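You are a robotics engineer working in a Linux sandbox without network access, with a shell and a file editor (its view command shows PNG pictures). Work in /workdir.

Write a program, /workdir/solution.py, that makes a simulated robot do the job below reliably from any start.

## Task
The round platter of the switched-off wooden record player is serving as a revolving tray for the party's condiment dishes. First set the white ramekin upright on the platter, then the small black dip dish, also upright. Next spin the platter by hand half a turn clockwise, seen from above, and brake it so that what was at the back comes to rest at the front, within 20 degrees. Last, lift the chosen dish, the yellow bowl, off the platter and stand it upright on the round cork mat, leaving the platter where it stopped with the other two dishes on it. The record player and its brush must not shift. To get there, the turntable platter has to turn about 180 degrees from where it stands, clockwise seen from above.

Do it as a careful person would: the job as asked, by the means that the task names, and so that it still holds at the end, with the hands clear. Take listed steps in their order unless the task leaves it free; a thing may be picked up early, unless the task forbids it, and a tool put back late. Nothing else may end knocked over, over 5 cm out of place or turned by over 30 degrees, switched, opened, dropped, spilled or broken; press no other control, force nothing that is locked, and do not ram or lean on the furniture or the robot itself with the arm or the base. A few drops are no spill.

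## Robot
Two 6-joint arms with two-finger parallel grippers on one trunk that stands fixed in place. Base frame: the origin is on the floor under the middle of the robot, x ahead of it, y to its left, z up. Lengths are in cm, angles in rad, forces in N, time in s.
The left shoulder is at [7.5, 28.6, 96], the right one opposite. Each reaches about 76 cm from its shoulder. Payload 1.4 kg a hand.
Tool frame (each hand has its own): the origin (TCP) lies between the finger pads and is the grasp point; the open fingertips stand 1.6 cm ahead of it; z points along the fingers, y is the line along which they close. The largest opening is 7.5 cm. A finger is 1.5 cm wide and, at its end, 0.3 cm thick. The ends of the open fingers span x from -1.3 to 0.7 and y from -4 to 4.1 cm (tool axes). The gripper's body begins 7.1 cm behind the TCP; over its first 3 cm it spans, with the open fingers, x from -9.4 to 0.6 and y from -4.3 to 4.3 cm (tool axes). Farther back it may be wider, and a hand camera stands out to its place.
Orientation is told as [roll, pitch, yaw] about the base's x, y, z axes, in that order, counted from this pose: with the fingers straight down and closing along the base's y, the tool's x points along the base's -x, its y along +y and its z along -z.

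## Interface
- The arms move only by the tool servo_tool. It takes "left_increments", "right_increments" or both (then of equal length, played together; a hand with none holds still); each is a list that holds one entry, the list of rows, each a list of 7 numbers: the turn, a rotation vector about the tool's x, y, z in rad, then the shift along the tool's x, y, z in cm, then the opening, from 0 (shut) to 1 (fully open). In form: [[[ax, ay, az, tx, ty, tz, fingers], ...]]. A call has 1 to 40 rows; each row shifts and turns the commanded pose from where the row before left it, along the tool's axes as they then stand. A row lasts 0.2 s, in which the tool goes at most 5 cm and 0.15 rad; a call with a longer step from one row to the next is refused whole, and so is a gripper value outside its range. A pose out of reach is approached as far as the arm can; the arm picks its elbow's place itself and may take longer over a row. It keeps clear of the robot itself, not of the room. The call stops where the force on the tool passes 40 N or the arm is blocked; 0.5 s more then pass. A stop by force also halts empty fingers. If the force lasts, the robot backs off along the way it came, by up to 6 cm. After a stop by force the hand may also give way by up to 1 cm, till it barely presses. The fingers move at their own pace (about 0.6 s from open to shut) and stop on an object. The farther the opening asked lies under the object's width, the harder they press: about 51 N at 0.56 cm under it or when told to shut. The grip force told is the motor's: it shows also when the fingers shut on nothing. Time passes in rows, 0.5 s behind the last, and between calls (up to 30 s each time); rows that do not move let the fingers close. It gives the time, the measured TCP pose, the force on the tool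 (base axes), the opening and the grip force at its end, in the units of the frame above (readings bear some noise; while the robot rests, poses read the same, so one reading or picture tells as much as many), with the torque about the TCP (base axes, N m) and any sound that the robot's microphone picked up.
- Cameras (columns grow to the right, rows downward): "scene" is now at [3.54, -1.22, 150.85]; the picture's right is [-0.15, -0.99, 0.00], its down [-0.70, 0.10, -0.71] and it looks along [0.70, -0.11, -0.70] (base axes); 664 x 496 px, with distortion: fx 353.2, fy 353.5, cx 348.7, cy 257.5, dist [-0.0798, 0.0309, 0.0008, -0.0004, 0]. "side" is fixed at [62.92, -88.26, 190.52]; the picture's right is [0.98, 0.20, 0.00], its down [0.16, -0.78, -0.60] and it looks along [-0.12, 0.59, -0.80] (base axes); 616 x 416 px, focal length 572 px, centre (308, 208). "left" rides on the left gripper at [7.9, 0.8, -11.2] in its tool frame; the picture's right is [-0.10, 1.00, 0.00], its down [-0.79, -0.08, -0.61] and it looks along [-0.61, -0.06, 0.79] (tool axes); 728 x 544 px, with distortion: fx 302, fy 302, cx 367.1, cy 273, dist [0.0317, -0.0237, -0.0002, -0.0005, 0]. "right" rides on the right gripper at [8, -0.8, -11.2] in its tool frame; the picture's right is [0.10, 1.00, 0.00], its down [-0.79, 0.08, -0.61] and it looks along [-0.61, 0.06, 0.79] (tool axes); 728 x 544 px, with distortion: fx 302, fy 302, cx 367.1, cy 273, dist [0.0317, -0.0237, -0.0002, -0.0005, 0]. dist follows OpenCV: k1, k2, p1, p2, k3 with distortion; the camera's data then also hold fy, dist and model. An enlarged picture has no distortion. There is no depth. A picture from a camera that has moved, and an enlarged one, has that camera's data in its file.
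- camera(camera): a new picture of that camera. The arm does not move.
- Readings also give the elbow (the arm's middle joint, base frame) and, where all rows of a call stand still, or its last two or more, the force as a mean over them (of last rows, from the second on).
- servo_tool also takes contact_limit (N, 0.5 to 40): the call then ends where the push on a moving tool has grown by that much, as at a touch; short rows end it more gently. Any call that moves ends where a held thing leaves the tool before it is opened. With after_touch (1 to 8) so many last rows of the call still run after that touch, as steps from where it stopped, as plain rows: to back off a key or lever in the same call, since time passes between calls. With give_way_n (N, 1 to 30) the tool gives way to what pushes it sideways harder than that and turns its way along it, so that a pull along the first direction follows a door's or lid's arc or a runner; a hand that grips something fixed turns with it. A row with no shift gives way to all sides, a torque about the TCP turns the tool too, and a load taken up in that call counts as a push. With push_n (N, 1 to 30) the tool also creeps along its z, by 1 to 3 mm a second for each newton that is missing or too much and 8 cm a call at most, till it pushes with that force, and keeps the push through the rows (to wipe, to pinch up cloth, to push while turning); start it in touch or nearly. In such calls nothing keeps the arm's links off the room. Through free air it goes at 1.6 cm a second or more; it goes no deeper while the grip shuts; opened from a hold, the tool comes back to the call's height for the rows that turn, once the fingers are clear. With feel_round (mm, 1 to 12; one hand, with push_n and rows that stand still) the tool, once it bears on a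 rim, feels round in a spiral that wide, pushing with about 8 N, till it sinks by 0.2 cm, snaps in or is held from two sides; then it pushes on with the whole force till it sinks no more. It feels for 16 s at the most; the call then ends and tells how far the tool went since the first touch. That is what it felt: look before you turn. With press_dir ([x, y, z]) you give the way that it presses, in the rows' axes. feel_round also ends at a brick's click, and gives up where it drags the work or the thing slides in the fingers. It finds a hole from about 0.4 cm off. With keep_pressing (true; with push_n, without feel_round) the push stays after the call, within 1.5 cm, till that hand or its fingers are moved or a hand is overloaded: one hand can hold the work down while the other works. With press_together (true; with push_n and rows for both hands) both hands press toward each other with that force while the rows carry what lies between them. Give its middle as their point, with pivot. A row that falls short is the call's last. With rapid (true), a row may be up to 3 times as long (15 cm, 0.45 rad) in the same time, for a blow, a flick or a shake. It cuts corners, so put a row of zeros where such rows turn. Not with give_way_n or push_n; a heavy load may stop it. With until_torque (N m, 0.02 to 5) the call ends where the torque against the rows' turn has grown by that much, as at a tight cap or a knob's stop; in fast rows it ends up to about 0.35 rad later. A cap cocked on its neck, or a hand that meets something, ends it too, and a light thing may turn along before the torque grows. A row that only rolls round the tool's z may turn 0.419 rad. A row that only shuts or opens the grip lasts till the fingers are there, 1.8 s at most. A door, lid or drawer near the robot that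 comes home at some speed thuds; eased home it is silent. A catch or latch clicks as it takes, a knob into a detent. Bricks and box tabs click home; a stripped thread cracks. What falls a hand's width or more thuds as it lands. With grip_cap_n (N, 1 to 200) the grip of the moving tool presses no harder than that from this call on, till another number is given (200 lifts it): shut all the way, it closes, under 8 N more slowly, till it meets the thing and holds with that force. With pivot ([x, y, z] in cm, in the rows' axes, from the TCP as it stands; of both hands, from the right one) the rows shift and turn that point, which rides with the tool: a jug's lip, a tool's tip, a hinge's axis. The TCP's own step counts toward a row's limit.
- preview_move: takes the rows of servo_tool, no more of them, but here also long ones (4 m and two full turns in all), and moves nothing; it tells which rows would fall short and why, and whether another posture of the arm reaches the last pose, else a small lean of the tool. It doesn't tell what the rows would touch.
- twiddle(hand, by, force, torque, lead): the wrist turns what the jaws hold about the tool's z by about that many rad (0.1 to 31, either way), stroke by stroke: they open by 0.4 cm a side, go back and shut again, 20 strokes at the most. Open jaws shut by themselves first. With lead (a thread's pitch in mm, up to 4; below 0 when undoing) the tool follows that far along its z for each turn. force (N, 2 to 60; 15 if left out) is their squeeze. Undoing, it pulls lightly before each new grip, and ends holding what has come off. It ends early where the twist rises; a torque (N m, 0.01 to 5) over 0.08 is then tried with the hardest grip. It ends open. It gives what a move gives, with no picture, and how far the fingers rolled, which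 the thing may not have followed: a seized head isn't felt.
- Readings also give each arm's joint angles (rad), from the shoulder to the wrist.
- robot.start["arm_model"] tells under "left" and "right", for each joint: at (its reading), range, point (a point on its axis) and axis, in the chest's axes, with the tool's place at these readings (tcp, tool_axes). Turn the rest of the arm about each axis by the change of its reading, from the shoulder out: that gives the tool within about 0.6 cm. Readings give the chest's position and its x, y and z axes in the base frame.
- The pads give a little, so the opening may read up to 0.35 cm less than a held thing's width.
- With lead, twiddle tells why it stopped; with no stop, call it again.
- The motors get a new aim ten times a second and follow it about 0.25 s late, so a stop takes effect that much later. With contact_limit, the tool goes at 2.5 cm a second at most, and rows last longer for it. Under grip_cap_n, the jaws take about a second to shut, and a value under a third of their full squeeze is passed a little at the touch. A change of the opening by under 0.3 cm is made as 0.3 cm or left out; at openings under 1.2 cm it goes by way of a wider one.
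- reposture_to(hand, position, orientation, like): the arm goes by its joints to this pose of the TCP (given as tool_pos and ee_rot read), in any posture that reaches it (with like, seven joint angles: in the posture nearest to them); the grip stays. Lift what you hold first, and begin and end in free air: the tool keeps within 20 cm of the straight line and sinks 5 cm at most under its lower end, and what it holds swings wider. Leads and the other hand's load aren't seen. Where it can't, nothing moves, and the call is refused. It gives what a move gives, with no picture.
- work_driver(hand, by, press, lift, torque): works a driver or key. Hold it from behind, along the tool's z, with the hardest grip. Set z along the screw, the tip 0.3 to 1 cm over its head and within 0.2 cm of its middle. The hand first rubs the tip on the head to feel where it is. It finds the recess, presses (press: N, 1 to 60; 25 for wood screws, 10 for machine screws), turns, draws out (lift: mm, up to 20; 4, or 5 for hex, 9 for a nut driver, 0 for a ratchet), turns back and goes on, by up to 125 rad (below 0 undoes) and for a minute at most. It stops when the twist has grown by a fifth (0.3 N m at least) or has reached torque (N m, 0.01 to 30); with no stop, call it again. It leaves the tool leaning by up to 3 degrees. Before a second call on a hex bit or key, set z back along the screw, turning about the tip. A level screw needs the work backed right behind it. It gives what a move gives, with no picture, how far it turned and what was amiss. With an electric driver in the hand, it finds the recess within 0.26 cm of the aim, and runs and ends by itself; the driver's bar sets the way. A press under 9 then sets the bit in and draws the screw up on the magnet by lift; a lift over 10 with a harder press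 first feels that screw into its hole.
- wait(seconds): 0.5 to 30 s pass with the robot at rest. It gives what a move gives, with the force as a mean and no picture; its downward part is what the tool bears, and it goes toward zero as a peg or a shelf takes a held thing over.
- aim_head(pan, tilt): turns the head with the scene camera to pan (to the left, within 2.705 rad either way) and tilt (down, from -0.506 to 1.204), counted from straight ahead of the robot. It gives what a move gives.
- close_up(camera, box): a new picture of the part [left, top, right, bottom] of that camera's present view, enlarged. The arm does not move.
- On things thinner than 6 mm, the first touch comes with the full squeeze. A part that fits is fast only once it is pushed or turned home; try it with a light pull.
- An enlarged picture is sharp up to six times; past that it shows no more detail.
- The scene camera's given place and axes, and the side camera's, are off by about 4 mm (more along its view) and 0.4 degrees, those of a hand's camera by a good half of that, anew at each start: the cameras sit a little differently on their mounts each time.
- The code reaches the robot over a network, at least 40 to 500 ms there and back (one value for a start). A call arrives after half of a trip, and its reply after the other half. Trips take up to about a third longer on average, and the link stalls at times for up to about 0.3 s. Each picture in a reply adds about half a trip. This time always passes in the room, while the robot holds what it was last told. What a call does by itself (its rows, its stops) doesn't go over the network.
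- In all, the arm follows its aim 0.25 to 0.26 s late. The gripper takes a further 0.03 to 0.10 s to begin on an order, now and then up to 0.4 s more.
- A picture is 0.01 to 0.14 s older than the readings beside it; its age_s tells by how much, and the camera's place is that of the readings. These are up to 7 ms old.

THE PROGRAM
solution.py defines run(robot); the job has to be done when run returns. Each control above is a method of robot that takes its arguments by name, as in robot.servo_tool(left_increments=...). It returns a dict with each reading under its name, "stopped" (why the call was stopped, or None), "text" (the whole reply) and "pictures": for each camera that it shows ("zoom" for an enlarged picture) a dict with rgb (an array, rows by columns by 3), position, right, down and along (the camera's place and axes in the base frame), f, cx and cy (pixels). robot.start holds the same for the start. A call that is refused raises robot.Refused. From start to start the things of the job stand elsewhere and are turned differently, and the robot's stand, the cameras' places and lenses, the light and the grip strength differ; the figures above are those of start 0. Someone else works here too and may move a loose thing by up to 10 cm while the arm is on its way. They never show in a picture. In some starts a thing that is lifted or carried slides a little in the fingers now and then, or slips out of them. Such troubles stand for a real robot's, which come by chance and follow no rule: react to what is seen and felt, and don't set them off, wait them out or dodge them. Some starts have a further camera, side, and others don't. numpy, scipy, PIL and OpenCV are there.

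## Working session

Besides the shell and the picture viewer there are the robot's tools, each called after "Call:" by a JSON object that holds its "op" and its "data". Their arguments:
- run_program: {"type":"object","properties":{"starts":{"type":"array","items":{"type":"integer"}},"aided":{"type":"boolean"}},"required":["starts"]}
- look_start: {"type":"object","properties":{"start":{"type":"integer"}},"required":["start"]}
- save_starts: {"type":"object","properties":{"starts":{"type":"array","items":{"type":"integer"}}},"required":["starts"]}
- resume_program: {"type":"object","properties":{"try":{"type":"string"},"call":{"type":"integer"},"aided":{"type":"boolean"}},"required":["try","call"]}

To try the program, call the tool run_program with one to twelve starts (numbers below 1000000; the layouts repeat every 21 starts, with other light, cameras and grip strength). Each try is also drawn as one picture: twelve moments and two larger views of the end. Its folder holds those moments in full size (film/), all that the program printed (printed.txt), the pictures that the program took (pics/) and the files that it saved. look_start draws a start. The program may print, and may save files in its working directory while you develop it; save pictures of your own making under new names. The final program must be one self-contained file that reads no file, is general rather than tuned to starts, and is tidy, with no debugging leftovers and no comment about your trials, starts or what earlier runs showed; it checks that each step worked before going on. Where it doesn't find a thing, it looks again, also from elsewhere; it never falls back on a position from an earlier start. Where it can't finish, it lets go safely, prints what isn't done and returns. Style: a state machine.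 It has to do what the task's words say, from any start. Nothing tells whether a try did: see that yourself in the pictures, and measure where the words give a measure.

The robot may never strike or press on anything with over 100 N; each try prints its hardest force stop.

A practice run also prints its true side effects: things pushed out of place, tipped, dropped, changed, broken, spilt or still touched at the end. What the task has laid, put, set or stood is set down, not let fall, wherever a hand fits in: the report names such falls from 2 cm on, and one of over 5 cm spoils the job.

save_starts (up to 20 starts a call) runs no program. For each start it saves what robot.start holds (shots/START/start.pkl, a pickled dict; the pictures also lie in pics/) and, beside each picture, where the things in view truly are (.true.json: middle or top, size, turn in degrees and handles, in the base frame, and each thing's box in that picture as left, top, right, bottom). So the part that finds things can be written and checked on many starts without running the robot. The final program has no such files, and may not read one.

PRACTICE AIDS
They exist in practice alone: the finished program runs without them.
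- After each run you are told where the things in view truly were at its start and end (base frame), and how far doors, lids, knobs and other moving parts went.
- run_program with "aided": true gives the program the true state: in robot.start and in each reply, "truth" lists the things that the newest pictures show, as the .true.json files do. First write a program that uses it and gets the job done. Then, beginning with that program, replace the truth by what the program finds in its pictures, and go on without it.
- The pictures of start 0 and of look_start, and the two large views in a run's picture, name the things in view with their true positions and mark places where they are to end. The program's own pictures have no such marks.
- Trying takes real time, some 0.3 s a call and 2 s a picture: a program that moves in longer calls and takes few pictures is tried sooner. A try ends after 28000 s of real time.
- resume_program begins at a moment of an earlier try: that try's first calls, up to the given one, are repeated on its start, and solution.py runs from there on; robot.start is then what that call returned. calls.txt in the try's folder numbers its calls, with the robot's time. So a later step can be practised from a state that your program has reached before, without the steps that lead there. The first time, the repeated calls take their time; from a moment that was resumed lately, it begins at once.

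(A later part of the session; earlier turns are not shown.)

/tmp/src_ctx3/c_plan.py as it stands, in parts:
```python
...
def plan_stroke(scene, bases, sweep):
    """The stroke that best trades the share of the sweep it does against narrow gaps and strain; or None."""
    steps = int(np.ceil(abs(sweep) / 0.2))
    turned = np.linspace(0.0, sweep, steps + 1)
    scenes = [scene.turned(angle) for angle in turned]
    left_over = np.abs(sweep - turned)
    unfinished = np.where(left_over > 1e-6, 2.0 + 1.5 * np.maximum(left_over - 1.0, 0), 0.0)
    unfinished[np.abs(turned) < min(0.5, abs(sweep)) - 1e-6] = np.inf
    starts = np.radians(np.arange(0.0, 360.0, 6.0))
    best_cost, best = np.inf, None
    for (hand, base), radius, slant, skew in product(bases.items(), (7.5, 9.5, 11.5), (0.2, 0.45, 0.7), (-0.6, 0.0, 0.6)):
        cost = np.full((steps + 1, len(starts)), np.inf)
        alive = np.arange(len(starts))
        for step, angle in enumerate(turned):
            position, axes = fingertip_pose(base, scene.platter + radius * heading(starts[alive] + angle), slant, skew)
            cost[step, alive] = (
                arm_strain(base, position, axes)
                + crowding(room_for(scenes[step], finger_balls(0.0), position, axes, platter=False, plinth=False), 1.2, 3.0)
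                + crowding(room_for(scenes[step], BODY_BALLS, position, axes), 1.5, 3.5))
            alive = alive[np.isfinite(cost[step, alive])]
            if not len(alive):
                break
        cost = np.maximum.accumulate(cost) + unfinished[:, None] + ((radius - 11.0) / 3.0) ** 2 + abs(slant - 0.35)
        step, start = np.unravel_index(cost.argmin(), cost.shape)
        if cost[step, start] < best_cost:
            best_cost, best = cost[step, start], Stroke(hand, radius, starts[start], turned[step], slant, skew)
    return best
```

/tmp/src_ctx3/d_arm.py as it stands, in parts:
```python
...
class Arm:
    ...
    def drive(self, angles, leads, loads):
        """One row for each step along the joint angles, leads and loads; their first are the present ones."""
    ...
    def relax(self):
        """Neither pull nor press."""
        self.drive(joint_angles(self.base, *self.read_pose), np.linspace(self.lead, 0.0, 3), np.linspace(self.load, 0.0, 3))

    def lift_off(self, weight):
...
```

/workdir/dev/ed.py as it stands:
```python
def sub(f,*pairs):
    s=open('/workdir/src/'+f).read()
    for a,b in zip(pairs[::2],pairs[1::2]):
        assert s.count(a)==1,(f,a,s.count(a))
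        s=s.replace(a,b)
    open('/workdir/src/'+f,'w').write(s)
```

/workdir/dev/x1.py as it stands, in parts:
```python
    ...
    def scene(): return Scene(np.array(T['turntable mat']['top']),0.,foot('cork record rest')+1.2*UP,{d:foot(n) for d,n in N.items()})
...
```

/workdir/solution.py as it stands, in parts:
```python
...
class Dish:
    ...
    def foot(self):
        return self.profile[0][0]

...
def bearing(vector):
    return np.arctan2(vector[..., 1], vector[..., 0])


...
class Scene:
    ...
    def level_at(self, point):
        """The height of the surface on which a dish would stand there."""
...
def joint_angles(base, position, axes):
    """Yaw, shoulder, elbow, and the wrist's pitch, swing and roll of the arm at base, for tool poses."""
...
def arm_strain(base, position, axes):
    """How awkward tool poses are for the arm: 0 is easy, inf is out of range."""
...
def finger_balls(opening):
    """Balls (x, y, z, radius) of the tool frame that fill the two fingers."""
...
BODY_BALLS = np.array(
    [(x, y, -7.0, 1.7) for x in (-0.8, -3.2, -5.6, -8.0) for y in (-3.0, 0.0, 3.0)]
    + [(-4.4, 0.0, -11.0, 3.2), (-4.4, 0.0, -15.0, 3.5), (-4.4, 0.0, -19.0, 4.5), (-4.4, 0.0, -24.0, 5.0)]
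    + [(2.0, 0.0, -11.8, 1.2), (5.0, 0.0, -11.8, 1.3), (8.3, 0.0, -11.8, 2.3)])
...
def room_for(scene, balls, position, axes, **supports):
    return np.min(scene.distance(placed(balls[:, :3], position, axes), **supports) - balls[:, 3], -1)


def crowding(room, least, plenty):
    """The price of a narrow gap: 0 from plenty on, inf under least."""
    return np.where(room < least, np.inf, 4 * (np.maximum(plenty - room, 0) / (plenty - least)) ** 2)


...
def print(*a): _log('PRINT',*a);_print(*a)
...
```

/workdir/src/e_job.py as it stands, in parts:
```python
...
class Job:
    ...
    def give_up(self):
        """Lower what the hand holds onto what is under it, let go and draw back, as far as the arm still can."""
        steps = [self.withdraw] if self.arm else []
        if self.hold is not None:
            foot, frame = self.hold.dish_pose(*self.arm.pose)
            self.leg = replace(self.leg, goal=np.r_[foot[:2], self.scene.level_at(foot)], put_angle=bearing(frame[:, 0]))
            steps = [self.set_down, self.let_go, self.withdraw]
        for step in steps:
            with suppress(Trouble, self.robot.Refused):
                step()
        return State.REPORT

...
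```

View /tmp/s.png

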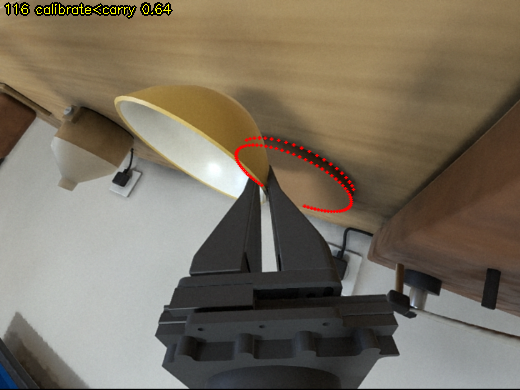

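```bash
cd /workdir && cat > /tmp/e.py <<'EOF'
exec(open('/workdir/dev/ed.py').read())
sub('c_plan.py',
'''    for (hand, base), radius, slant, skew in product(bases.items(), (7.5, 9.5, 11.5), (0.2, 0.45, 0.7), (-0.6, 0.0, 0.6)):
''','''    radii, slants, skews = (7.5, 9.5, 11.5), (0.2, 0.45, 0.7), (-0.6, 0.0, 0.6)
    for (hand, base), radius, slant, skew in product(bases.items(), radii, slants, skews):
''',
'''            cost[step, alive] = (
                arm_strain(base, position, axes)
                + crowding(room_for(scenes[step], finger_balls(0.0), position, axes, platter=False, plinth=False), 1.2, 3.0)
                + crowding(room_for(scenes[step], BODY_BALLS, position, axes), 1.5, 3.5))
''','''            fingers = room_for(scenes[step], finger_balls(0.0), position, axes, platter=False, plinth=False)
            body = room_for(scenes[step], BODY_BALLS, position, axes)
            strain = arm_strain(base, position, axes)
            cost[step, alive] = strain + crowding(fingers, 1.2, 3.0) + crowding(body, 1.5, 3.5)
''')
sub('d_arm.py',
'''        self.drive(joint_angles(self.base, *self.read_pose), np.linspace(self.lead, 0.0, 3), np.linspace(self.load, 0.0, 3))
''','''        angles = joint_angles(self.base, *self.read_pose)
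        self.drive(angles, np.linspace(self.lead, 0.0, 3), np.linspace(self.load, 0.0, 3))
''')
sub('e_job.py',
'''            self.leg = replace(self.leg, goal=np.r_[foot[:2], self.scene.level_at(foot)], put_angle=bearing(frame[:, 0]))
''','''            below = np.r_[foot[:2], self.scene.level_at(foot)]
            self.leg = replace(self.leg, goal=below, put_angle=bearing(frame[:, 0]))
''')
EOF
python3 /tmp/e.py && sh build.sh final && cat > dev/unused.py <<'EOF'
import ast,re,collections
s=open('/workdir/solution.py').read();t=ast.parse(s)
c=collections.Counter(re.findall(r'[A-Za-z_]\w*',re.sub(r'#.*','',s)))
for n in ast.walk(t):
    names=[]
    if isinstance(n,(ast.FunctionDef,ast.ClassDef)): names=[n.name]
    if isinstance(n,ast.Name) and isinstance(n.ctx,ast.Store): names=[n.id]
    if isinstance(n,ast.Attribute) and isinstance(n.ctx,ast.Store): names=[n.attr]
    if isinstance(n,ast.alias): names=[n.asname or n.name]
    for x in names:
        if c[x]<2 and x.upper() not in c: print('once',x)
for f in ast.walk(t):
    if isinstance(f,ast.FunctionDef):
        st={n.id for n in ast.walk(f) if isinstance(n,ast.Name) and isinstance(n.ctx,ast.Store)}|{a.arg for a in f.args.args}
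        ld={n.id for n in ast.walk(f) if isinstance(n,ast.Name) and isinstance(n.ctx,ast.Load)}
        if st-ld-{'_','self'}: print(f.name,st-ld-{'_','self'})
EOF
python3 dev/unused.py; wc solution.py; grep -n -i "start \|trial\|run 0\|debug\|TODO" solution.py | grep "#\|\"\"\"" 
```

```text
platter_shape {'eye'}
plinth_shape {'eye'}
 1504  8013 68485 solution.py
770:    """The cheapest leg for each pair of a start and a goal, as costs and a function that gives the leg."""
877:    """Poses from start to end, swung round the arm's base."""
1199:        self.platter_angle = 0.0            # counter-clockwise, from the start to the last survey
```

Call:
{"op": "run_program", "data": {"starts": [11,12,13,14,15,16,17,18,19,20]}}

```text
start 11: the program ran to its end; ended at 402 s after 174 calls; force stops 0; side effects: none; picture: runs/026_start11/film.png
truly, at the start (base frame, cm): ramekin middle [51.5, -8.7, 76.1], turned -10.0 degrees; turntable mat top [63.0, 24.5, 81.8], turned 90.0 degrees; dip dish middle [50.6, -25.8, 75.2], turned 77.0 degrees; turntable platter middle [63.0, 24.5, 81.0], turned to -0.0 degrees (shut 0.0, open 360.0); olive bowl middle [70.5, 22.0, 84.0], turned 90.0 degrees; cork record rest middle [70.2, -20.6, 74.6], turned -165.0 degrees; record brush middle [62.8, 48.4, 76.1], turned -137.0 degrees; record player middle [63.0, 20.0, 78.4], turned -90.0 degrees; record speed dial middle [50.5, 3.5, 80.9], turned to 0.0 degrees (shut 0.0, open 120.0); cue lever middle [67.3, 0.5, 83.9], turned to 59.9 degrees (shut 0.0, open 60.0); tone arm middle [69.3, 4.5, 84.5], turned to 0.0 degrees (shut 0.0, open 28.0); diffuser key middle [62.3, -57.0, 76.4], slid to -0.0 (shut 0.0, open 0.3)
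truly, at the end (base frame, cm): ramekin middle [64.1, 16.7, 83.9], turned -142.0 degrees; turntable mat top [63.0, 24.5, 81.8], turned -95.0 degrees; dip dish middle [71.6, 29.7, 83.0], turned -128.0 degrees; turntable platter middle [63.0, 24.5, 81.0], turned to 184.6 degrees (shut 0.0, open 360.0); olive bowl middle [69.6, -20.7, 77.4], turned -136.0 degrees; cork record rest middle [70.2, -20.6, 74.6], turned -165.0 degrees; record brush middle [62.8, 48.4, 76.1], turned -137.0 degrees; record player middle [63.0, 20.0, 78.4], turned -90.0 degrees; diffuser key middle [62.3, -57.0, 76.4], slid to -0.0 (shut 0.0, open 0.3)
truly, parts that move: turntable platter turns from 0 (shut) to 360 (open) degrees: -0 at the start, -0 to 184.7 on the way, 184.6 at the end; record speed dial turns from 0 (shut) to 120 (open) degrees: 0 at the start, 0 to 0 on the way, 0 at the end; cue lever turns from 0 (shut) to 60 (open) degrees: 59.9 at the start, 59.3 to 59.9 on the way, 59.3 at the end; tone arm turns from 0 (shut) to 28 (open) degrees: 0 at the start, 0 to 0 on the way, 0 at the end; diffuser key slides from 0 (shut) to 3 (open) mm: -0 at the start, -0 to -0 on the way, -0 at the end; arm lift slides from 0 (shut) to 8 (open) mm: 8 at the start, 7.9 to 8 on the way, 7.9 at the end; sideboard top drawer slides from 0 (shut) to 288 (open) mm: 0 at the start, 0 to 0 on the way, 0 at the end; sideboard third drawer slides from 0 (shut) to 288 (open) mm: 0 at the start, 0 to 0 on the way, 0 at the end
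Something has been moved.
HOIST: stopped in row 7 (right hand): the held thing left the tool; the commanded pose is now the measured one
Done; the platter has turned 184 degrees.

start 12: the program ran to its end; ended at 270 s after 121 calls; force stops 0; side effects: none; picture: runs/026_start12/film.png
truly, at the start (base frame, cm): ramekin middle [52.6, -18.0, 76.1], turned -108.0 degrees; turntable mat top [63.0, 14.5, 81.8], turned 90.0 degrees; dip dish middle [49.7, -31.4, 75.2], turned 39.0 degrees; turntable platter middle [63.0, 14.5, 81.0], turned to -0.0 degrees (shut 0.0, open 360.0); olive bowl middle [70.5, 12.0, 84.0], turned 90.0 degrees; cork record rest middle [72.0, -30.0, 74.6], turned -91.0 degrees; record brush middle [60.2, 38.3, 76.1], turned -2.0 degrees; record player middle [63.0, 10.0, 78.4], turned -90.0 degrees; record speed dial middle [50.5, -6.5, 80.9], turned to 0.0 degrees (shut 0.0, open 120.0)
truly, at the end (base frame, cm): ramekin middle [70.5, 11.7, 83.9], turned 83.0 degrees; turntable mat top [63.0, 14.5, 81.8], turned -90.0 degrees; dip dish middle [68.4, 21.2, 83.0], turned -128.0 degrees; turntable platter middle [63.0, 14.5, 81.0], turned to 180.1 degrees (shut 0.0, open 360.0); olive bowl middle [71.7, -29.7, 77.4], turned -113.0 degrees; cork record rest middle [72.0, -30.0, 74.6], turned -91.0 degrees; record brush middle [60.2, 38.3, 76.1], turned -2.0 degrees; record player middle [63.0, 10.0, 78.4], turned -90.0 degrees
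truly, parts that move: turntable platter turns from 0 (shut) to 360 (open) degrees: -0 at the start, -0.1 to 180.4 on the way, 180.1 at the end; record speed dial turns from 0 (shut) to 120 (open) degrees: 0 at the start, 0 to 0 on the way, 0 at the end; cue lever turns from 0 (shut) to 60 (open) degrees: 59.9 at the start, 59.3 to 59.9 on the way, 59.3 at the end; tone arm turns from 0 (shut) to 28 (open) degrees: 0 at the start, 0 to 0 on the way, 0 at the end; arm lift slides from 0 (shut) to 8 (open) mm: 8 at the start, 7.9 to 8 on the way, 7.9 at the end; sideboard top drawer slides from 0 (shut) to 288 (open) mm: 0 at the start, 0 to 0 on the way, 0 at the end; sideboard third drawer slides from 0 (shut) to 288 (open) mm: 0 at the start, 0 to 0 on the way, 0 at the end; diffuser key slides from 0 (shut) to 3 (open) mm: -0 at the start, -0 to -0 on the way, -0 at the end
Done; the platter has turned 180 degrees.

start 13: the program ran to its end; ended at 322 s after 136 calls; force stops 0; side effects: none; picture: runs/026_start13/film.png
truly, at the start (base frame, cm): ramekin middle [52.4, -8.5, 76.1], turned -11.0 degrees; turntable mat top [63.0, 24.5, 81.8], turned 90.0 degrees; dip dish middle [53.2, -24.1, 75.2], turned -82.0 degrees; turntable platter middle [63.0, 24.5, 81.0], turned to -0.0 degrees (shut 0.0, open 360.0); olive bowl middle [70.5, 22.0, 84.0], turned 90.0 degrees; cork record rest middle [71.0, -14.2, 74.6], turned 90.0 degrees; record brush middle [60.4, 47.1, 76.1], turned -30.0 degrees; record player middle [63.0, 20.0, 78.4], turned -90.0 degrees; record speed dial middle [50.5, 3.5, 80.9], turned to 0.0 degrees (shut 0.0, open 120.0); diffuser key middle [62.3, -57.0, 76.4], slid to -0.0 (shut 0.0, open 0.3); cue lever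 middle [67.3, 0.5, 83.9], turned to 59.9 degrees (shut 0.0, open 60.0)
truly, at the end (base frame, cm): ramekin middle [67.3, 17.9, 83.9], turned -151.0 degrees; turntable mat top [63.0, 24.5, 81.8], turned -89.0 degrees; dip dish middle [70.3, 30.0, 83.0], turned 109.0 degrees; turntable platter middle [63.0, 24.5, 81.0], turned to 179.2 degrees (shut 0.0, open 360.0); olive bowl middle [70.9, -14.1, 77.4], turned -151.0 degrees; cork record rest middle [71.0, -14.2, 74.6], turned 90.0 degrees; record brush middle [60.4, 47.1, 76.1], turned -30.0 degrees; record player middle [63.0, 20.0, 78.4], turned -90.0 degrees
truly, parts that move: turntable platter turns from 0 (shut) to 360 (open) degrees: -0 at the start, -0 to 179.2 on the way, 179.2 at the end; record speed dial turns from 0 (shut) to 120 (open) degrees: 0 at the start, 0 to 0 on the way, 0 at the end; diffuser key slides from 0 (shut) to 3 (open) mm: -0 at the start, -0 to -0 on the way, -0 at the end; cue lever turns from 0 (shut) to 60 (open) degrees: 59.9 at the start, 59.4 to 59.9 on the way, 59.4 at the end; tone arm turns from 0 (shut) to 28 (open) degrees: 0 at the start, 0 to 0 on the way, 0 at the end; arm lift slides from 0 (shut) to 8 (open) mm: 8 at the start, 7.9 to 8 on the way, 7.9 at the end; sideboard top drawer slides from 0 (shut) to 288 (open) mm: 0 at the start, 0 to 0 on the way, 0 at the end; sideboard third drawer slides from 0 (shut) to 288 (open) mm: 0 at the start, 0 to 0 on the way, 0 at the end
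Done; the platter has turned 178 degrees.

start 14: the program ran to its end; ended at 228 s after 111 calls; force stops 0; side effects: none; picture: runs/026_start14/film.png
truly, at the start (base frame, cm): ramekin middle [49.3, -18.4, 76.1], turned 18.0 degrees; turntable mat top [63.0, 19.5, 81.8], turned 90.0 degrees; dip dish middle [51.4, -32.2, 75.2], turned 75.0 degrees; turntable platter middle [63.0, 19.5, 81.0], turned to -0.0 degrees (shut 0.0, open 360.0); olive bowl middle [70.5, 17.0, 84.0], turned 90.0 degrees; cork record rest middle [70.4, -23.4, 74.6], turned -87.0 degrees; record brush middle [59.4, 44.0, 76.1], turned -12.0 degrees; record player middle [63.0, 15.0, 78.4], turned -90.0 degrees; record speed dial middle [50.5, -1.5, 80.9], turned to 0.0 degrees (shut 0.0, open 120.0); cue lever middle [67.3, -4.5, 83.9], turned to 59.9 degrees (shut 0.0, open 60.0); tone arm middle [69.3, -0.5, 84.5], turned to 0.0 degrees (shut 0.0, open 28.0)
truly, at the end (base frame, cm): ramekin middle [66.9, 13.5, 83.9], turned -121.0 degrees; turntable mat top [63.0, 19.5, 81.8], turned -90.0 degrees; dip dish middle [69.4, 24.3, 83.0], turned -77.0 degrees; turntable platter middle [63.0, 19.5, 81.0], turned to 180.1 degrees (shut 0.0, open 360.0); olive bowl middle [70.1, -23.1, 77.4], turned -110.0 degrees; cork record rest middle [70.4, -23.4, 74.6], turned -87.0 degrees; record brush middle [59.4, 44.0, 76.1], turned -12.0 degrees; record player middle [63.0, 15.0, 78.4], turned -90.0 degrees
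truly, parts that move: turntable platter turns from 0 (shut) to 360 (open) degrees: -0 at the start, -5.1 to 180.2 on the way, 180.1 at the end; record speed dial turns from 0 (shut) to 120 (open) degrees: 0 at the start, 0 to 0 on the way, 0 at the end; cue lever turns from 0 (shut) to 60 (open) degrees: 59.9 at the start, 59.4 to 59.9 on the way, 59.4 at the end; tone arm turns from 0 (shut) to 28 (open) degrees: 0 at the start, 0 to 0 on the way, 0 at the end; arm lift slides from 0 (shut) to 8 (open) mm: 8 at the start, 7.9 to 8 on the way, 7.9 at the end; sideboard top drawer slides from 0 (shut) to 288 (open) mm: 0 at the start, 0 to 0 on the way, 0 at the end; sideboard third drawer slides from 0 (shut) to 288 (open) mm: 0 at the start, 0 to 0 on the way, 0 at the end; diffuser key slides from 0 (shut) to 3 (open) mm: -0 at the start, -0 to -0 on the way, -0 at the end
Done; the platter has turned 180 degrees.

start 15: the program ran to its end; ended at 264 s after 119 calls; force stops 0; side effects: none; picture: runs/026_start15/film.png
truly, at the start (base frame, cm): ramekin middle [51.5, -18.0, 76.1], turned -71.0 degrees; turntable mat top [63.0, 14.5, 81.8], turned 90.0 degrees; dip dish middle [50.6, -32.2, 75.2], turned 138.0 degrees; turntable platter middle [63.0, 14.5, 81.0], turned to -0.0 degrees (shut 0.0, open 360.0); olive bowl middle [70.5, 12.0, 84.0], turned 90.0 degrees; cork record rest middle [69.4, -33.3, 74.6], turned 178.0 degrees; record brush middle [54.1, 36.7, 76.1], turned -162.0 degrees; record player middle [63.0, 10.0, 78.4], turned -90.0 degrees; record speed dial middle [50.5, -6.5, 80.9], turned to 0.0 degrees (shut 0.0, open 120.0); tone arm middle [69.3, -5.5, 84.5], turned to 0.0 degrees (shut 0.0, open 28.0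); cue lever middle [67.3, -9.5, 83.9], turned to 59.9 degrees (shut 0.0, open 60.0)
truly, at the end (base frame, cm): ramekin middle [70.8, 13.2, 83.9], turned 99.0 degrees; turntable mat top [63.0, 14.5, 81.8], turned -89.0 degrees; dip dish middle [66.1, 21.8, 83.0], turned -27.0 degrees; turntable platter middle [63.0, 14.5, 81.0], turned to 178.6 degrees (shut 0.0, open 360.0); olive bowl middle [69.7, -33.0, 77.4], turned -137.0 degrees; cork record rest middle [69.4, -33.3, 74.6], turned 178.0 degrees; record brush middle [54.1, 36.7, 76.1], turned -162.0 degrees; record player middle [63.0, 10.0, 78.4], turned -90.0 degrees
truly, parts that move: turntable platter turns from 0 (shut) to 360 (open) degrees: -0 at the start, -0 to 178.6 on the way, 178.6 at the end; record speed dial turns from 0 (shut) to 120 (open) degrees: 0 at the start, 0 to 0 on the way, 0 at the end; tone arm turns from 0 (shut) to 28 (open) degrees: 0 at the start, 0 to 0 on the way, 0 at the end; cue lever turns from 0 (shut) to 60 (open) degrees: 59.9 at the start, 59.2 to 59.9 on the way, 59.2 at the end; arm lift slides from 0 (shut) to 8 (open) mm: 8 at the start, 7.9 to 8 on the way, 7.9 at the end; sideboard top drawer slides from 0 (shut) to 288 (open) mm: 0 at the start, 0 to 0 on the way, 0 at the end; sideboard third drawer slides from 0 (shut) to 288 (open) mm: 0 at the start, 0 to 0 on the way, 0 at the end; diffuser key slides from 0 (shut) to 3 (open) mm: -0 at the start, -0 to -0 on the way, -0 at the end
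Done; the platter has turned 180 degrees.

start 16: the program ran to its end; ended at 226 s after 107 calls; force stops 0; side effects: none; picture: runs/026_start16/film.png
truly, at the start (base frame, cm): ramekin middle [49.6, -13.3, 76.1], turned 0.0 degrees; turntable mat top [63.0, 19.5, 81.8], turned 90.0 degrees; dip dish middle [48.6, -36.7, 75.2], turned -81.0 degrees; turntable platter middle [63.0, 19.5, 81.0], turned to -0.0 degrees (shut 0.0, open 360.0); olive bowl middle [70.5, 17.0, 84.0], turned 90.0 degrees; cork record rest middle [70.0, -21.5, 74.6], turned -79.0 degrees; record brush middle [54.0, 42.5, 76.1], turned -16.0 degrees; record player middle [63.0, 15.0, 78.4], turned -90.0 degrees; record speed dial middle [50.5, -1.5, 80.9], turned to 0.0 degrees (shut 0.0, open 120.0); cue lever middle [67.3, -4.5, 83.9], turned to 59.9 degrees (shut 0.0, open 60.0); tone arm middle [69.3, -0.5, 84.5], turned to 0.0 degrees (shut 0.0, open 28.0)
truly, at the end (base frame, cm): ramekin middle [68.2, 14.0, 83.9], turned -149.0 degrees; turntable mat top [63.0, 19.5, 81.8], turned -91.0 degrees; dip dish middle [70.2, 24.6, 83.0], turned 129.0 degrees; turntable platter middle [63.0, 19.5, 81.0], turned to 181.4 degrees (shut 0.0, open 360.0); olive bowl middle [69.8, -21.5, 77.4], turned -120.0 degrees; cork record rest middle [70.0, -21.5, 74.6], turned -79.0 degrees; record brush middle [54.0, 42.5, 76.1], turned -16.0 degrees; record player middle [63.0, 15.0, 78.4], turned -90.0 degrees
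truly, parts that move: turntable platter turns from 0 (shut) to 360 (open) degrees: -0 at the start, -0 to 181.8 on the way, 181.4 at the end; record speed dial turns from 0 (shut) to 120 (open) degrees: 0 at the start, 0 to 0 on the way, 0 at the end; cue lever turns from 0 (shut) to 60 (open) degrees: 59.9 at the start, 59.4 to 59.9 on the way, 59.4 at the end; tone arm turns from 0 (shut) to 28 (open) degrees: 0 at the start, 0 to 0 on the way, 0 at the end; arm lift slides from 0 (shut) to 8 (open) mm: 8 at the start, 7.9 to 8 on the way, 7.9 at the end; sideboard top drawer slides from 0 (shut) to 288 (open) mm: 0 at the start, 0 to 0 on the way, 0 at the end; sideboard third drawer slides from 0 (shut) to 288 (open) mm: 0 at the start, 0 to 0 on the way, 0 at the end; diffuser key slides from 0 (shut) to 3 (open) mm: -0 at the start, -0 to -0 on the way, -0 at the end
Done; the platter has turned 181 degrees.

start 17: the program ran to its end; ended at 258 s after 123 calls; force stops 0; side effects: none; picture: runs/026_start17/film.png
truly, at the start (base frame, cm): ramekin middle [52.3, -18.0, 76.1], turned -11.0 degrees; turntable mat top [63.0, 14.5, 81.8], turned 90.0 degrees; dip dish middle [50.9, -36.8, 75.2], turned 39.0 degrees; turntable platter middle [63.0, 14.5, 81.0], turned to -0.0 degrees (shut 0.0, open 360.0); olive bowl middle [70.5, 12.0, 84.0], turned 90.0 degrees; cork record rest middle [68.8, -27.4, 74.6], turned 177.0 degrees; record brush middle [65.0, 36.2, 76.1], turned -166.0 degrees; record player middle [63.0, 10.0, 78.4], turned -90.0 degrees; record speed dial middle [50.5, -6.5, 80.9], turned to 0.0 degrees (shut 0.0, open 120.0)
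truly, at the end (base frame, cm): ramekin middle [70.9, 12.5, 83.9], turned 175.0 degrees; turntable mat top [63.0, 14.5, 81.8], turned -89.0 degrees; dip dish middle [67.3, 21.6, 83.0], turned -131.0 degrees; turntable platter middle [63.0, 14.5, 81.0], turned to 178.9 degrees (shut 0.0, open 360.0); olive bowl middle [68.6, -27.5, 77.4], turned -114.0 degrees; cork record rest middle [68.8, -27.4, 74.6], turned 177.0 degrees; record brush middle [65.0, 36.2, 76.1], turned -166.0 degrees; record player middle [63.0, 10.0, 78.4], turned -90.0 degrees
truly, parts that move: turntable platter turns from 0 (shut) to 360 (open) degrees: -0 at the start, -0 to 179.7 on the way, 178.9 at the end; record speed dial turns from 0 (shut) to 120 (open) degrees: 0 at the start, 0 to 0 on the way, 0 at the end; cue lever turns from 0 (shut) to 60 (open) degrees: 59.9 at the start, 59.3 to 59.9 on the way, 59.3 at the end; tone arm turns from 0 (shut) to 28 (open) degrees: 0 at the start, 0 to 0 on the way, 0 at the end; arm lift slides from 0 (shut) to 8 (open) mm: 8 at the start, 7.9 to 8 on the way, 7.9 at the end; sideboard top drawer slides from 0 (shut) to 288 (open) mm: 0 at the start, 0 to 0 on the way, 0 at the end; sideboard third drawer slides from 0 (shut) to 288 (open) mm: 0 at the start, 0 to 0 on the way, 0 at the end; diffuser key slides from 0 (shut) to 3 (open) mm: -0 at the start, -0 to -0 on the way, -0 at the end
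Done; the platter has turned 179 degrees.

start 18: the program ran to its end; ended at 322 s after 150 calls; force stops 0; side effects: none; picture: runs/026_start18/film.png
truly, at the start (base frame, cm): ramekin middle [52.0, -7.0, 76.1], turned 90.0 degrees; turntable mat top [63.0, 24.5, 81.8], turned 90.0 degrees; dip dish middle [52.0, -21.2, 75.2], turned -135.0 degrees; turntable platter middle [63.0, 24.5, 81.0], turned to -0.0 degrees (shut 0.0, open 360.0); olive bowl middle [70.5, 22.0, 84.0], turned 90.0 degrees; cork record rest middle [69.8, -20.6, 74.6], turned 85.0 degrees; record brush middle [57.4, 45.7, 76.1], turned 179.0 degrees; record player middle [63.0, 20.0, 78.4], turned -90.0 degrees; record speed dial middle [50.5, 3.5, 80.9], turned to 0.0 degrees (shut 0.0, open 120.0); diffuser key middle [62.3, -57.0, 76.4], slid to -0.0 (shut 0.0, open 0.3); cue lever middle [67.3, 0.5, 83.9], turned to 59.9 degrees (shut 0.0, open 60.0); tone arm middle [69.3, 4.5, 84.5], turned to 0.0 degrees (shut 0.0, open 28.0)
truly, at the end (base frame, cm): ramekin middle [64.7, 16.8, 83.9], turned -40.0 degrees; turntable mat top [63.0, 24.5, 81.8], turned -90.0 degrees; dip dish middle [71.8, 23.7, 83.0], turned 86.0 degrees; turntable platter middle [63.0, 24.5, 81.0], turned to 180.2 degrees (shut 0.0, open 360.0); olive bowl middle [69.8, -20.9, 77.4], turned -136.0 degrees; cork record rest middle [69.8, -20.6, 74.6], turned 85.0 degrees; record brush middle [57.4, 45.7, 76.1], turned 179.0 degrees; record player middle [63.0, 20.0, 78.4], turned -90.0 degrees; diffuser key middle [62.3, -57.0, 76.4], slid to -0.0 (shut 0.0, open 0.3)
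truly, parts that move: turntable platter turns from 0 (shut) to 360 (open) degrees: -0 at the start, -0 to 180.2 on the way, 180.2 at the end; record speed dial turns from 0 (shut) to 120 (open) degrees: 0 at the start, 0 to 0 on the way, 0 at the end; diffuser key slides from 0 (shut) to 3 (open) mm: -0 at the start, -0 to -0 on the way, -0 at the end; cue lever turns from 0 (shut) to 60 (open) degrees: 59.9 at the start, 59.3 to 59.9 on the way, 59.3 at the end; tone arm turns from 0 (shut) to 28 (open) degrees: 0 at the start, 0 to 0 on the way, 0 at the end; arm lift slides from 0 (shut) to 8 (open) mm: 8 at the start, 7.9 to 8 on the way, 7.9 at the end; sideboard top drawer slides from 0 (shut) to 288 (open) mm: 0 at the start, 0 to 0 on the way, 0 at the end; sideboard third drawer slides from 0 (shut) to 288 (open) mm: 0 at the start, 0 to 0 on the way, 0 at the end
Done; the platter has turned 180 degrees.

start 19: the program ran to its end; ended at 385 s after 194 calls; force stops 0; side effects: none; picture: runs/026_start19/film.png
truly, at the start (base frame, cm): ramekin middle [55.3, -12.6, 76.1], turned -169.0 degrees; turntable mat top [68.0, 19.5, 81.8], turned 90.0 degrees; dip dish middle [57.6, -34.6, 75.2], turned -68.0 degrees; turntable platter middle [68.0, 19.5, 81.0], turned to -0.0 degrees (shut 0.0, open 360.0); olive bowl middle [75.5, 17.0, 84.0], turned 90.0 degrees; cork record rest middle [75.8, -21.3, 74.6], turned 170.0 degrees; record brush middle [67.7, 45.5, 76.1], turned 3.0 degrees; record player middle [68.0, 15.0, 78.4], turned -90.0 degrees; record speed dial middle [55.5, -1.5, 80.9], turned to 0.0 degrees (shut 0.0, open 120.0)
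truly, at the end (base frame, cm): ramekin middle [75.0, 15.0, 83.9], turned -3.0 degrees; turntable mat top [68.0, 19.5, 81.8], turned -88.0 degrees; dip dish middle [74.9, 25.3, 83.0], turned 109.0 degrees; turntable platter middle [68.0, 19.5, 81.0], turned to 177.7 degrees (shut 0.0, open 360.0); olive bowl middle [75.6, -21.4, 77.4], turned -106.0 degrees; cork record rest middle [75.8, -21.3, 74.6], turned 170.0 degrees; record brush middle [67.7, 45.5, 76.1], turned 3.0 degrees; record player middle [68.0, 15.0, 78.4], turned -90.0 degrees
truly, parts that move: turntable platter turns from 0 (shut) to 360 (open) degrees: -0 at the start, -0.2 to 177.7 on the way, 177.7 at the end; record speed dial turns from 0 (shut) to 120 (open) degrees: 0 at the start, 0 to 0 on the way, 0 at the end; cue lever turns from 0 (shut) to 60 (open) degrees: 59.9 at the start, 59.4 to 59.9 on the way, 59.4 at the end; tone arm turns from 0 (shut) to 28 (open) degrees: 0 at the start, 0 to 0 on the way, 0 at the end; arm lift slides from 0 (shut) to 8 (open) mm: 8 at the start, 7.9 to 8 on the way, 7.9 at the end; sideboard top drawer slides from 0 (shut) to 288 (open) mm: 0 at the start, 0 to 0 on the way, 0 at the end; sideboard third drawer slides from 0 (shut) to 288 (open) mm: 0 at the start, 0 to 0 on the way, 0 at the end; diffuser key slides from 0 (shut) to 3 (open) mm: -0 at the start, -0 to -0 on the way, -0 at the end
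HOIST: stopped in row 11 (left hand): the held thing left the tool; the commanded pose is now the measured one
HOIST: stopped in row 9 (left hand): the held thing left the tool; the commanded pose is now the measured one
LIFT: stopped in row 6 (right hand): the held thing left the tool; the commanded pose is now the measured one
Done; the platter has turned 177 degrees.

start 20: the program ran to its end; ended at 321 s after 155 calls; force stops 0; side effects: none; picture: runs/026_start20/film.png
truly, at the start (base frame, cm): ramekin middle [54.5, -13.2, 76.1], turned 2.0 degrees; turntable mat top [68.0, 19.5, 81.8], turned 90.0 degrees; dip dish middle [55.2, -24.6, 75.2], turned -51.0 degrees; turntable platter middle [68.0, 19.5, 81.0], turned to -0.0 degrees (shut 0.0, open 360.0); olive bowl middle [75.5, 17.0, 84.0], turned 90.0 degrees; cork record rest middle [75.0, -25.0, 74.6], turned -175.0 degrees; record brush middle [60.7, 40.4, 76.1], turned -172.0 degrees; record player middle [68.0, 15.0, 78.4], turned -90.0 degrees; record speed dial middle [55.5, -1.5, 80.9], turned to 0.0 degrees (shut 0.0, open 120.0)
truly, at the end (base frame, cm): ramekin middle [72.5, 13.1, 83.9], turned -147.0 degrees; turntable mat top [68.0, 19.5, 81.8], turned -93.0 degrees; dip dish middle [77.1, 22.7, 83.0], turned 155.0 degrees; turntable platter middle [68.0, 19.5, 81.0], turned to 182.8 degrees (shut 0.0, open 360.0); olive bowl middle [74.9, -24.8, 77.4], turned -114.0 degrees; cork record rest middle [75.0, -25.0, 74.6], turned -175.0 degrees; record brush middle [60.7, 40.4, 76.1], turned -172.0 degrees; record player middle [68.0, 15.0, 78.4], turned -90.0 degrees
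truly, parts that move: turntable platter turns from 0 (shut) to 360 (open) degrees: -0 at the start, -0 to 182.8 on the way, 182.8 at the end; record speed dial turns from 0 (shut) to 120 (open) degrees: 0 at the start, 0 to 0 on the way, 0 at the end; cue lever turns from 0 (shut) to 60 (open) degrees: 59.9 at the start, 59.3 to 59.9 on the way, 59.3 at the end; tone arm turns from 0 (shut) to 28 (open) degrees: 0 at the start, 0 to 0 on the way, 0 at the end; arm lift slides from 0 (shut) to 8 (open) mm: 8 at the start, 7.9 to 8 on the way, 7.9 at the end; sideboard top drawer slides from 0 (shut) to 288 (open) mm: 0 at the start, 0 to 0 on the way, 0 at the end; sideboard third drawer slides from 0 (shut) to 288 (open) mm: 0 at the start, 0 to 0 on the way, 0 at the end; diffuser key slides from 0 (shut) to 3 (open) mm: -0 at the start, -0 to -0 on the way, -0 at the end
Something has been moved.
Done; the platter has turned 182 degrees.
```

```bash
cd /workdir && cp solution.py /tmp/final_026.py && cat > dev/ends.py <<'EOF'
import cv2,glob,sys,numpy as np
ims=[]
for d in sorted(glob.glob('/workdir/runs/%s_*'%sys.argv[1]),key=lambda d:int(d.split('start')[-1])):
    for f in sorted(glob.glob(d+'/pics/*_zoom.png'))[-2:][::-1]:
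        im=cv2.resize(cv2.imread(f),(330,240));cv2.putText(im,d.split('_')[-1],(4,16),0,.55,(0,255,255),2);ims.append(im)
while len(ims)%4: ims.append(0*ims[0])
cv2.imwrite('/tmp/s.png',np.vstack([np.hstack(ims[i:i+4]) for i in range(0,len(ims),4)]))
EOF
python3 dev/ends.py 026; grep -v "servo_tool$" runs/026_start19/calls.txt | grep -v "camera\|close_up" | cut -c1-200; grep -v "servo_tool$" runs/026_start11/calls.txt | grep -v "camera\|close_up" | cut -c1-200
```

```text
3 8.4 s aim_head
6 11.2 s aim_head
3 8.6 s aim_head
6 12.3 s aim_head
```

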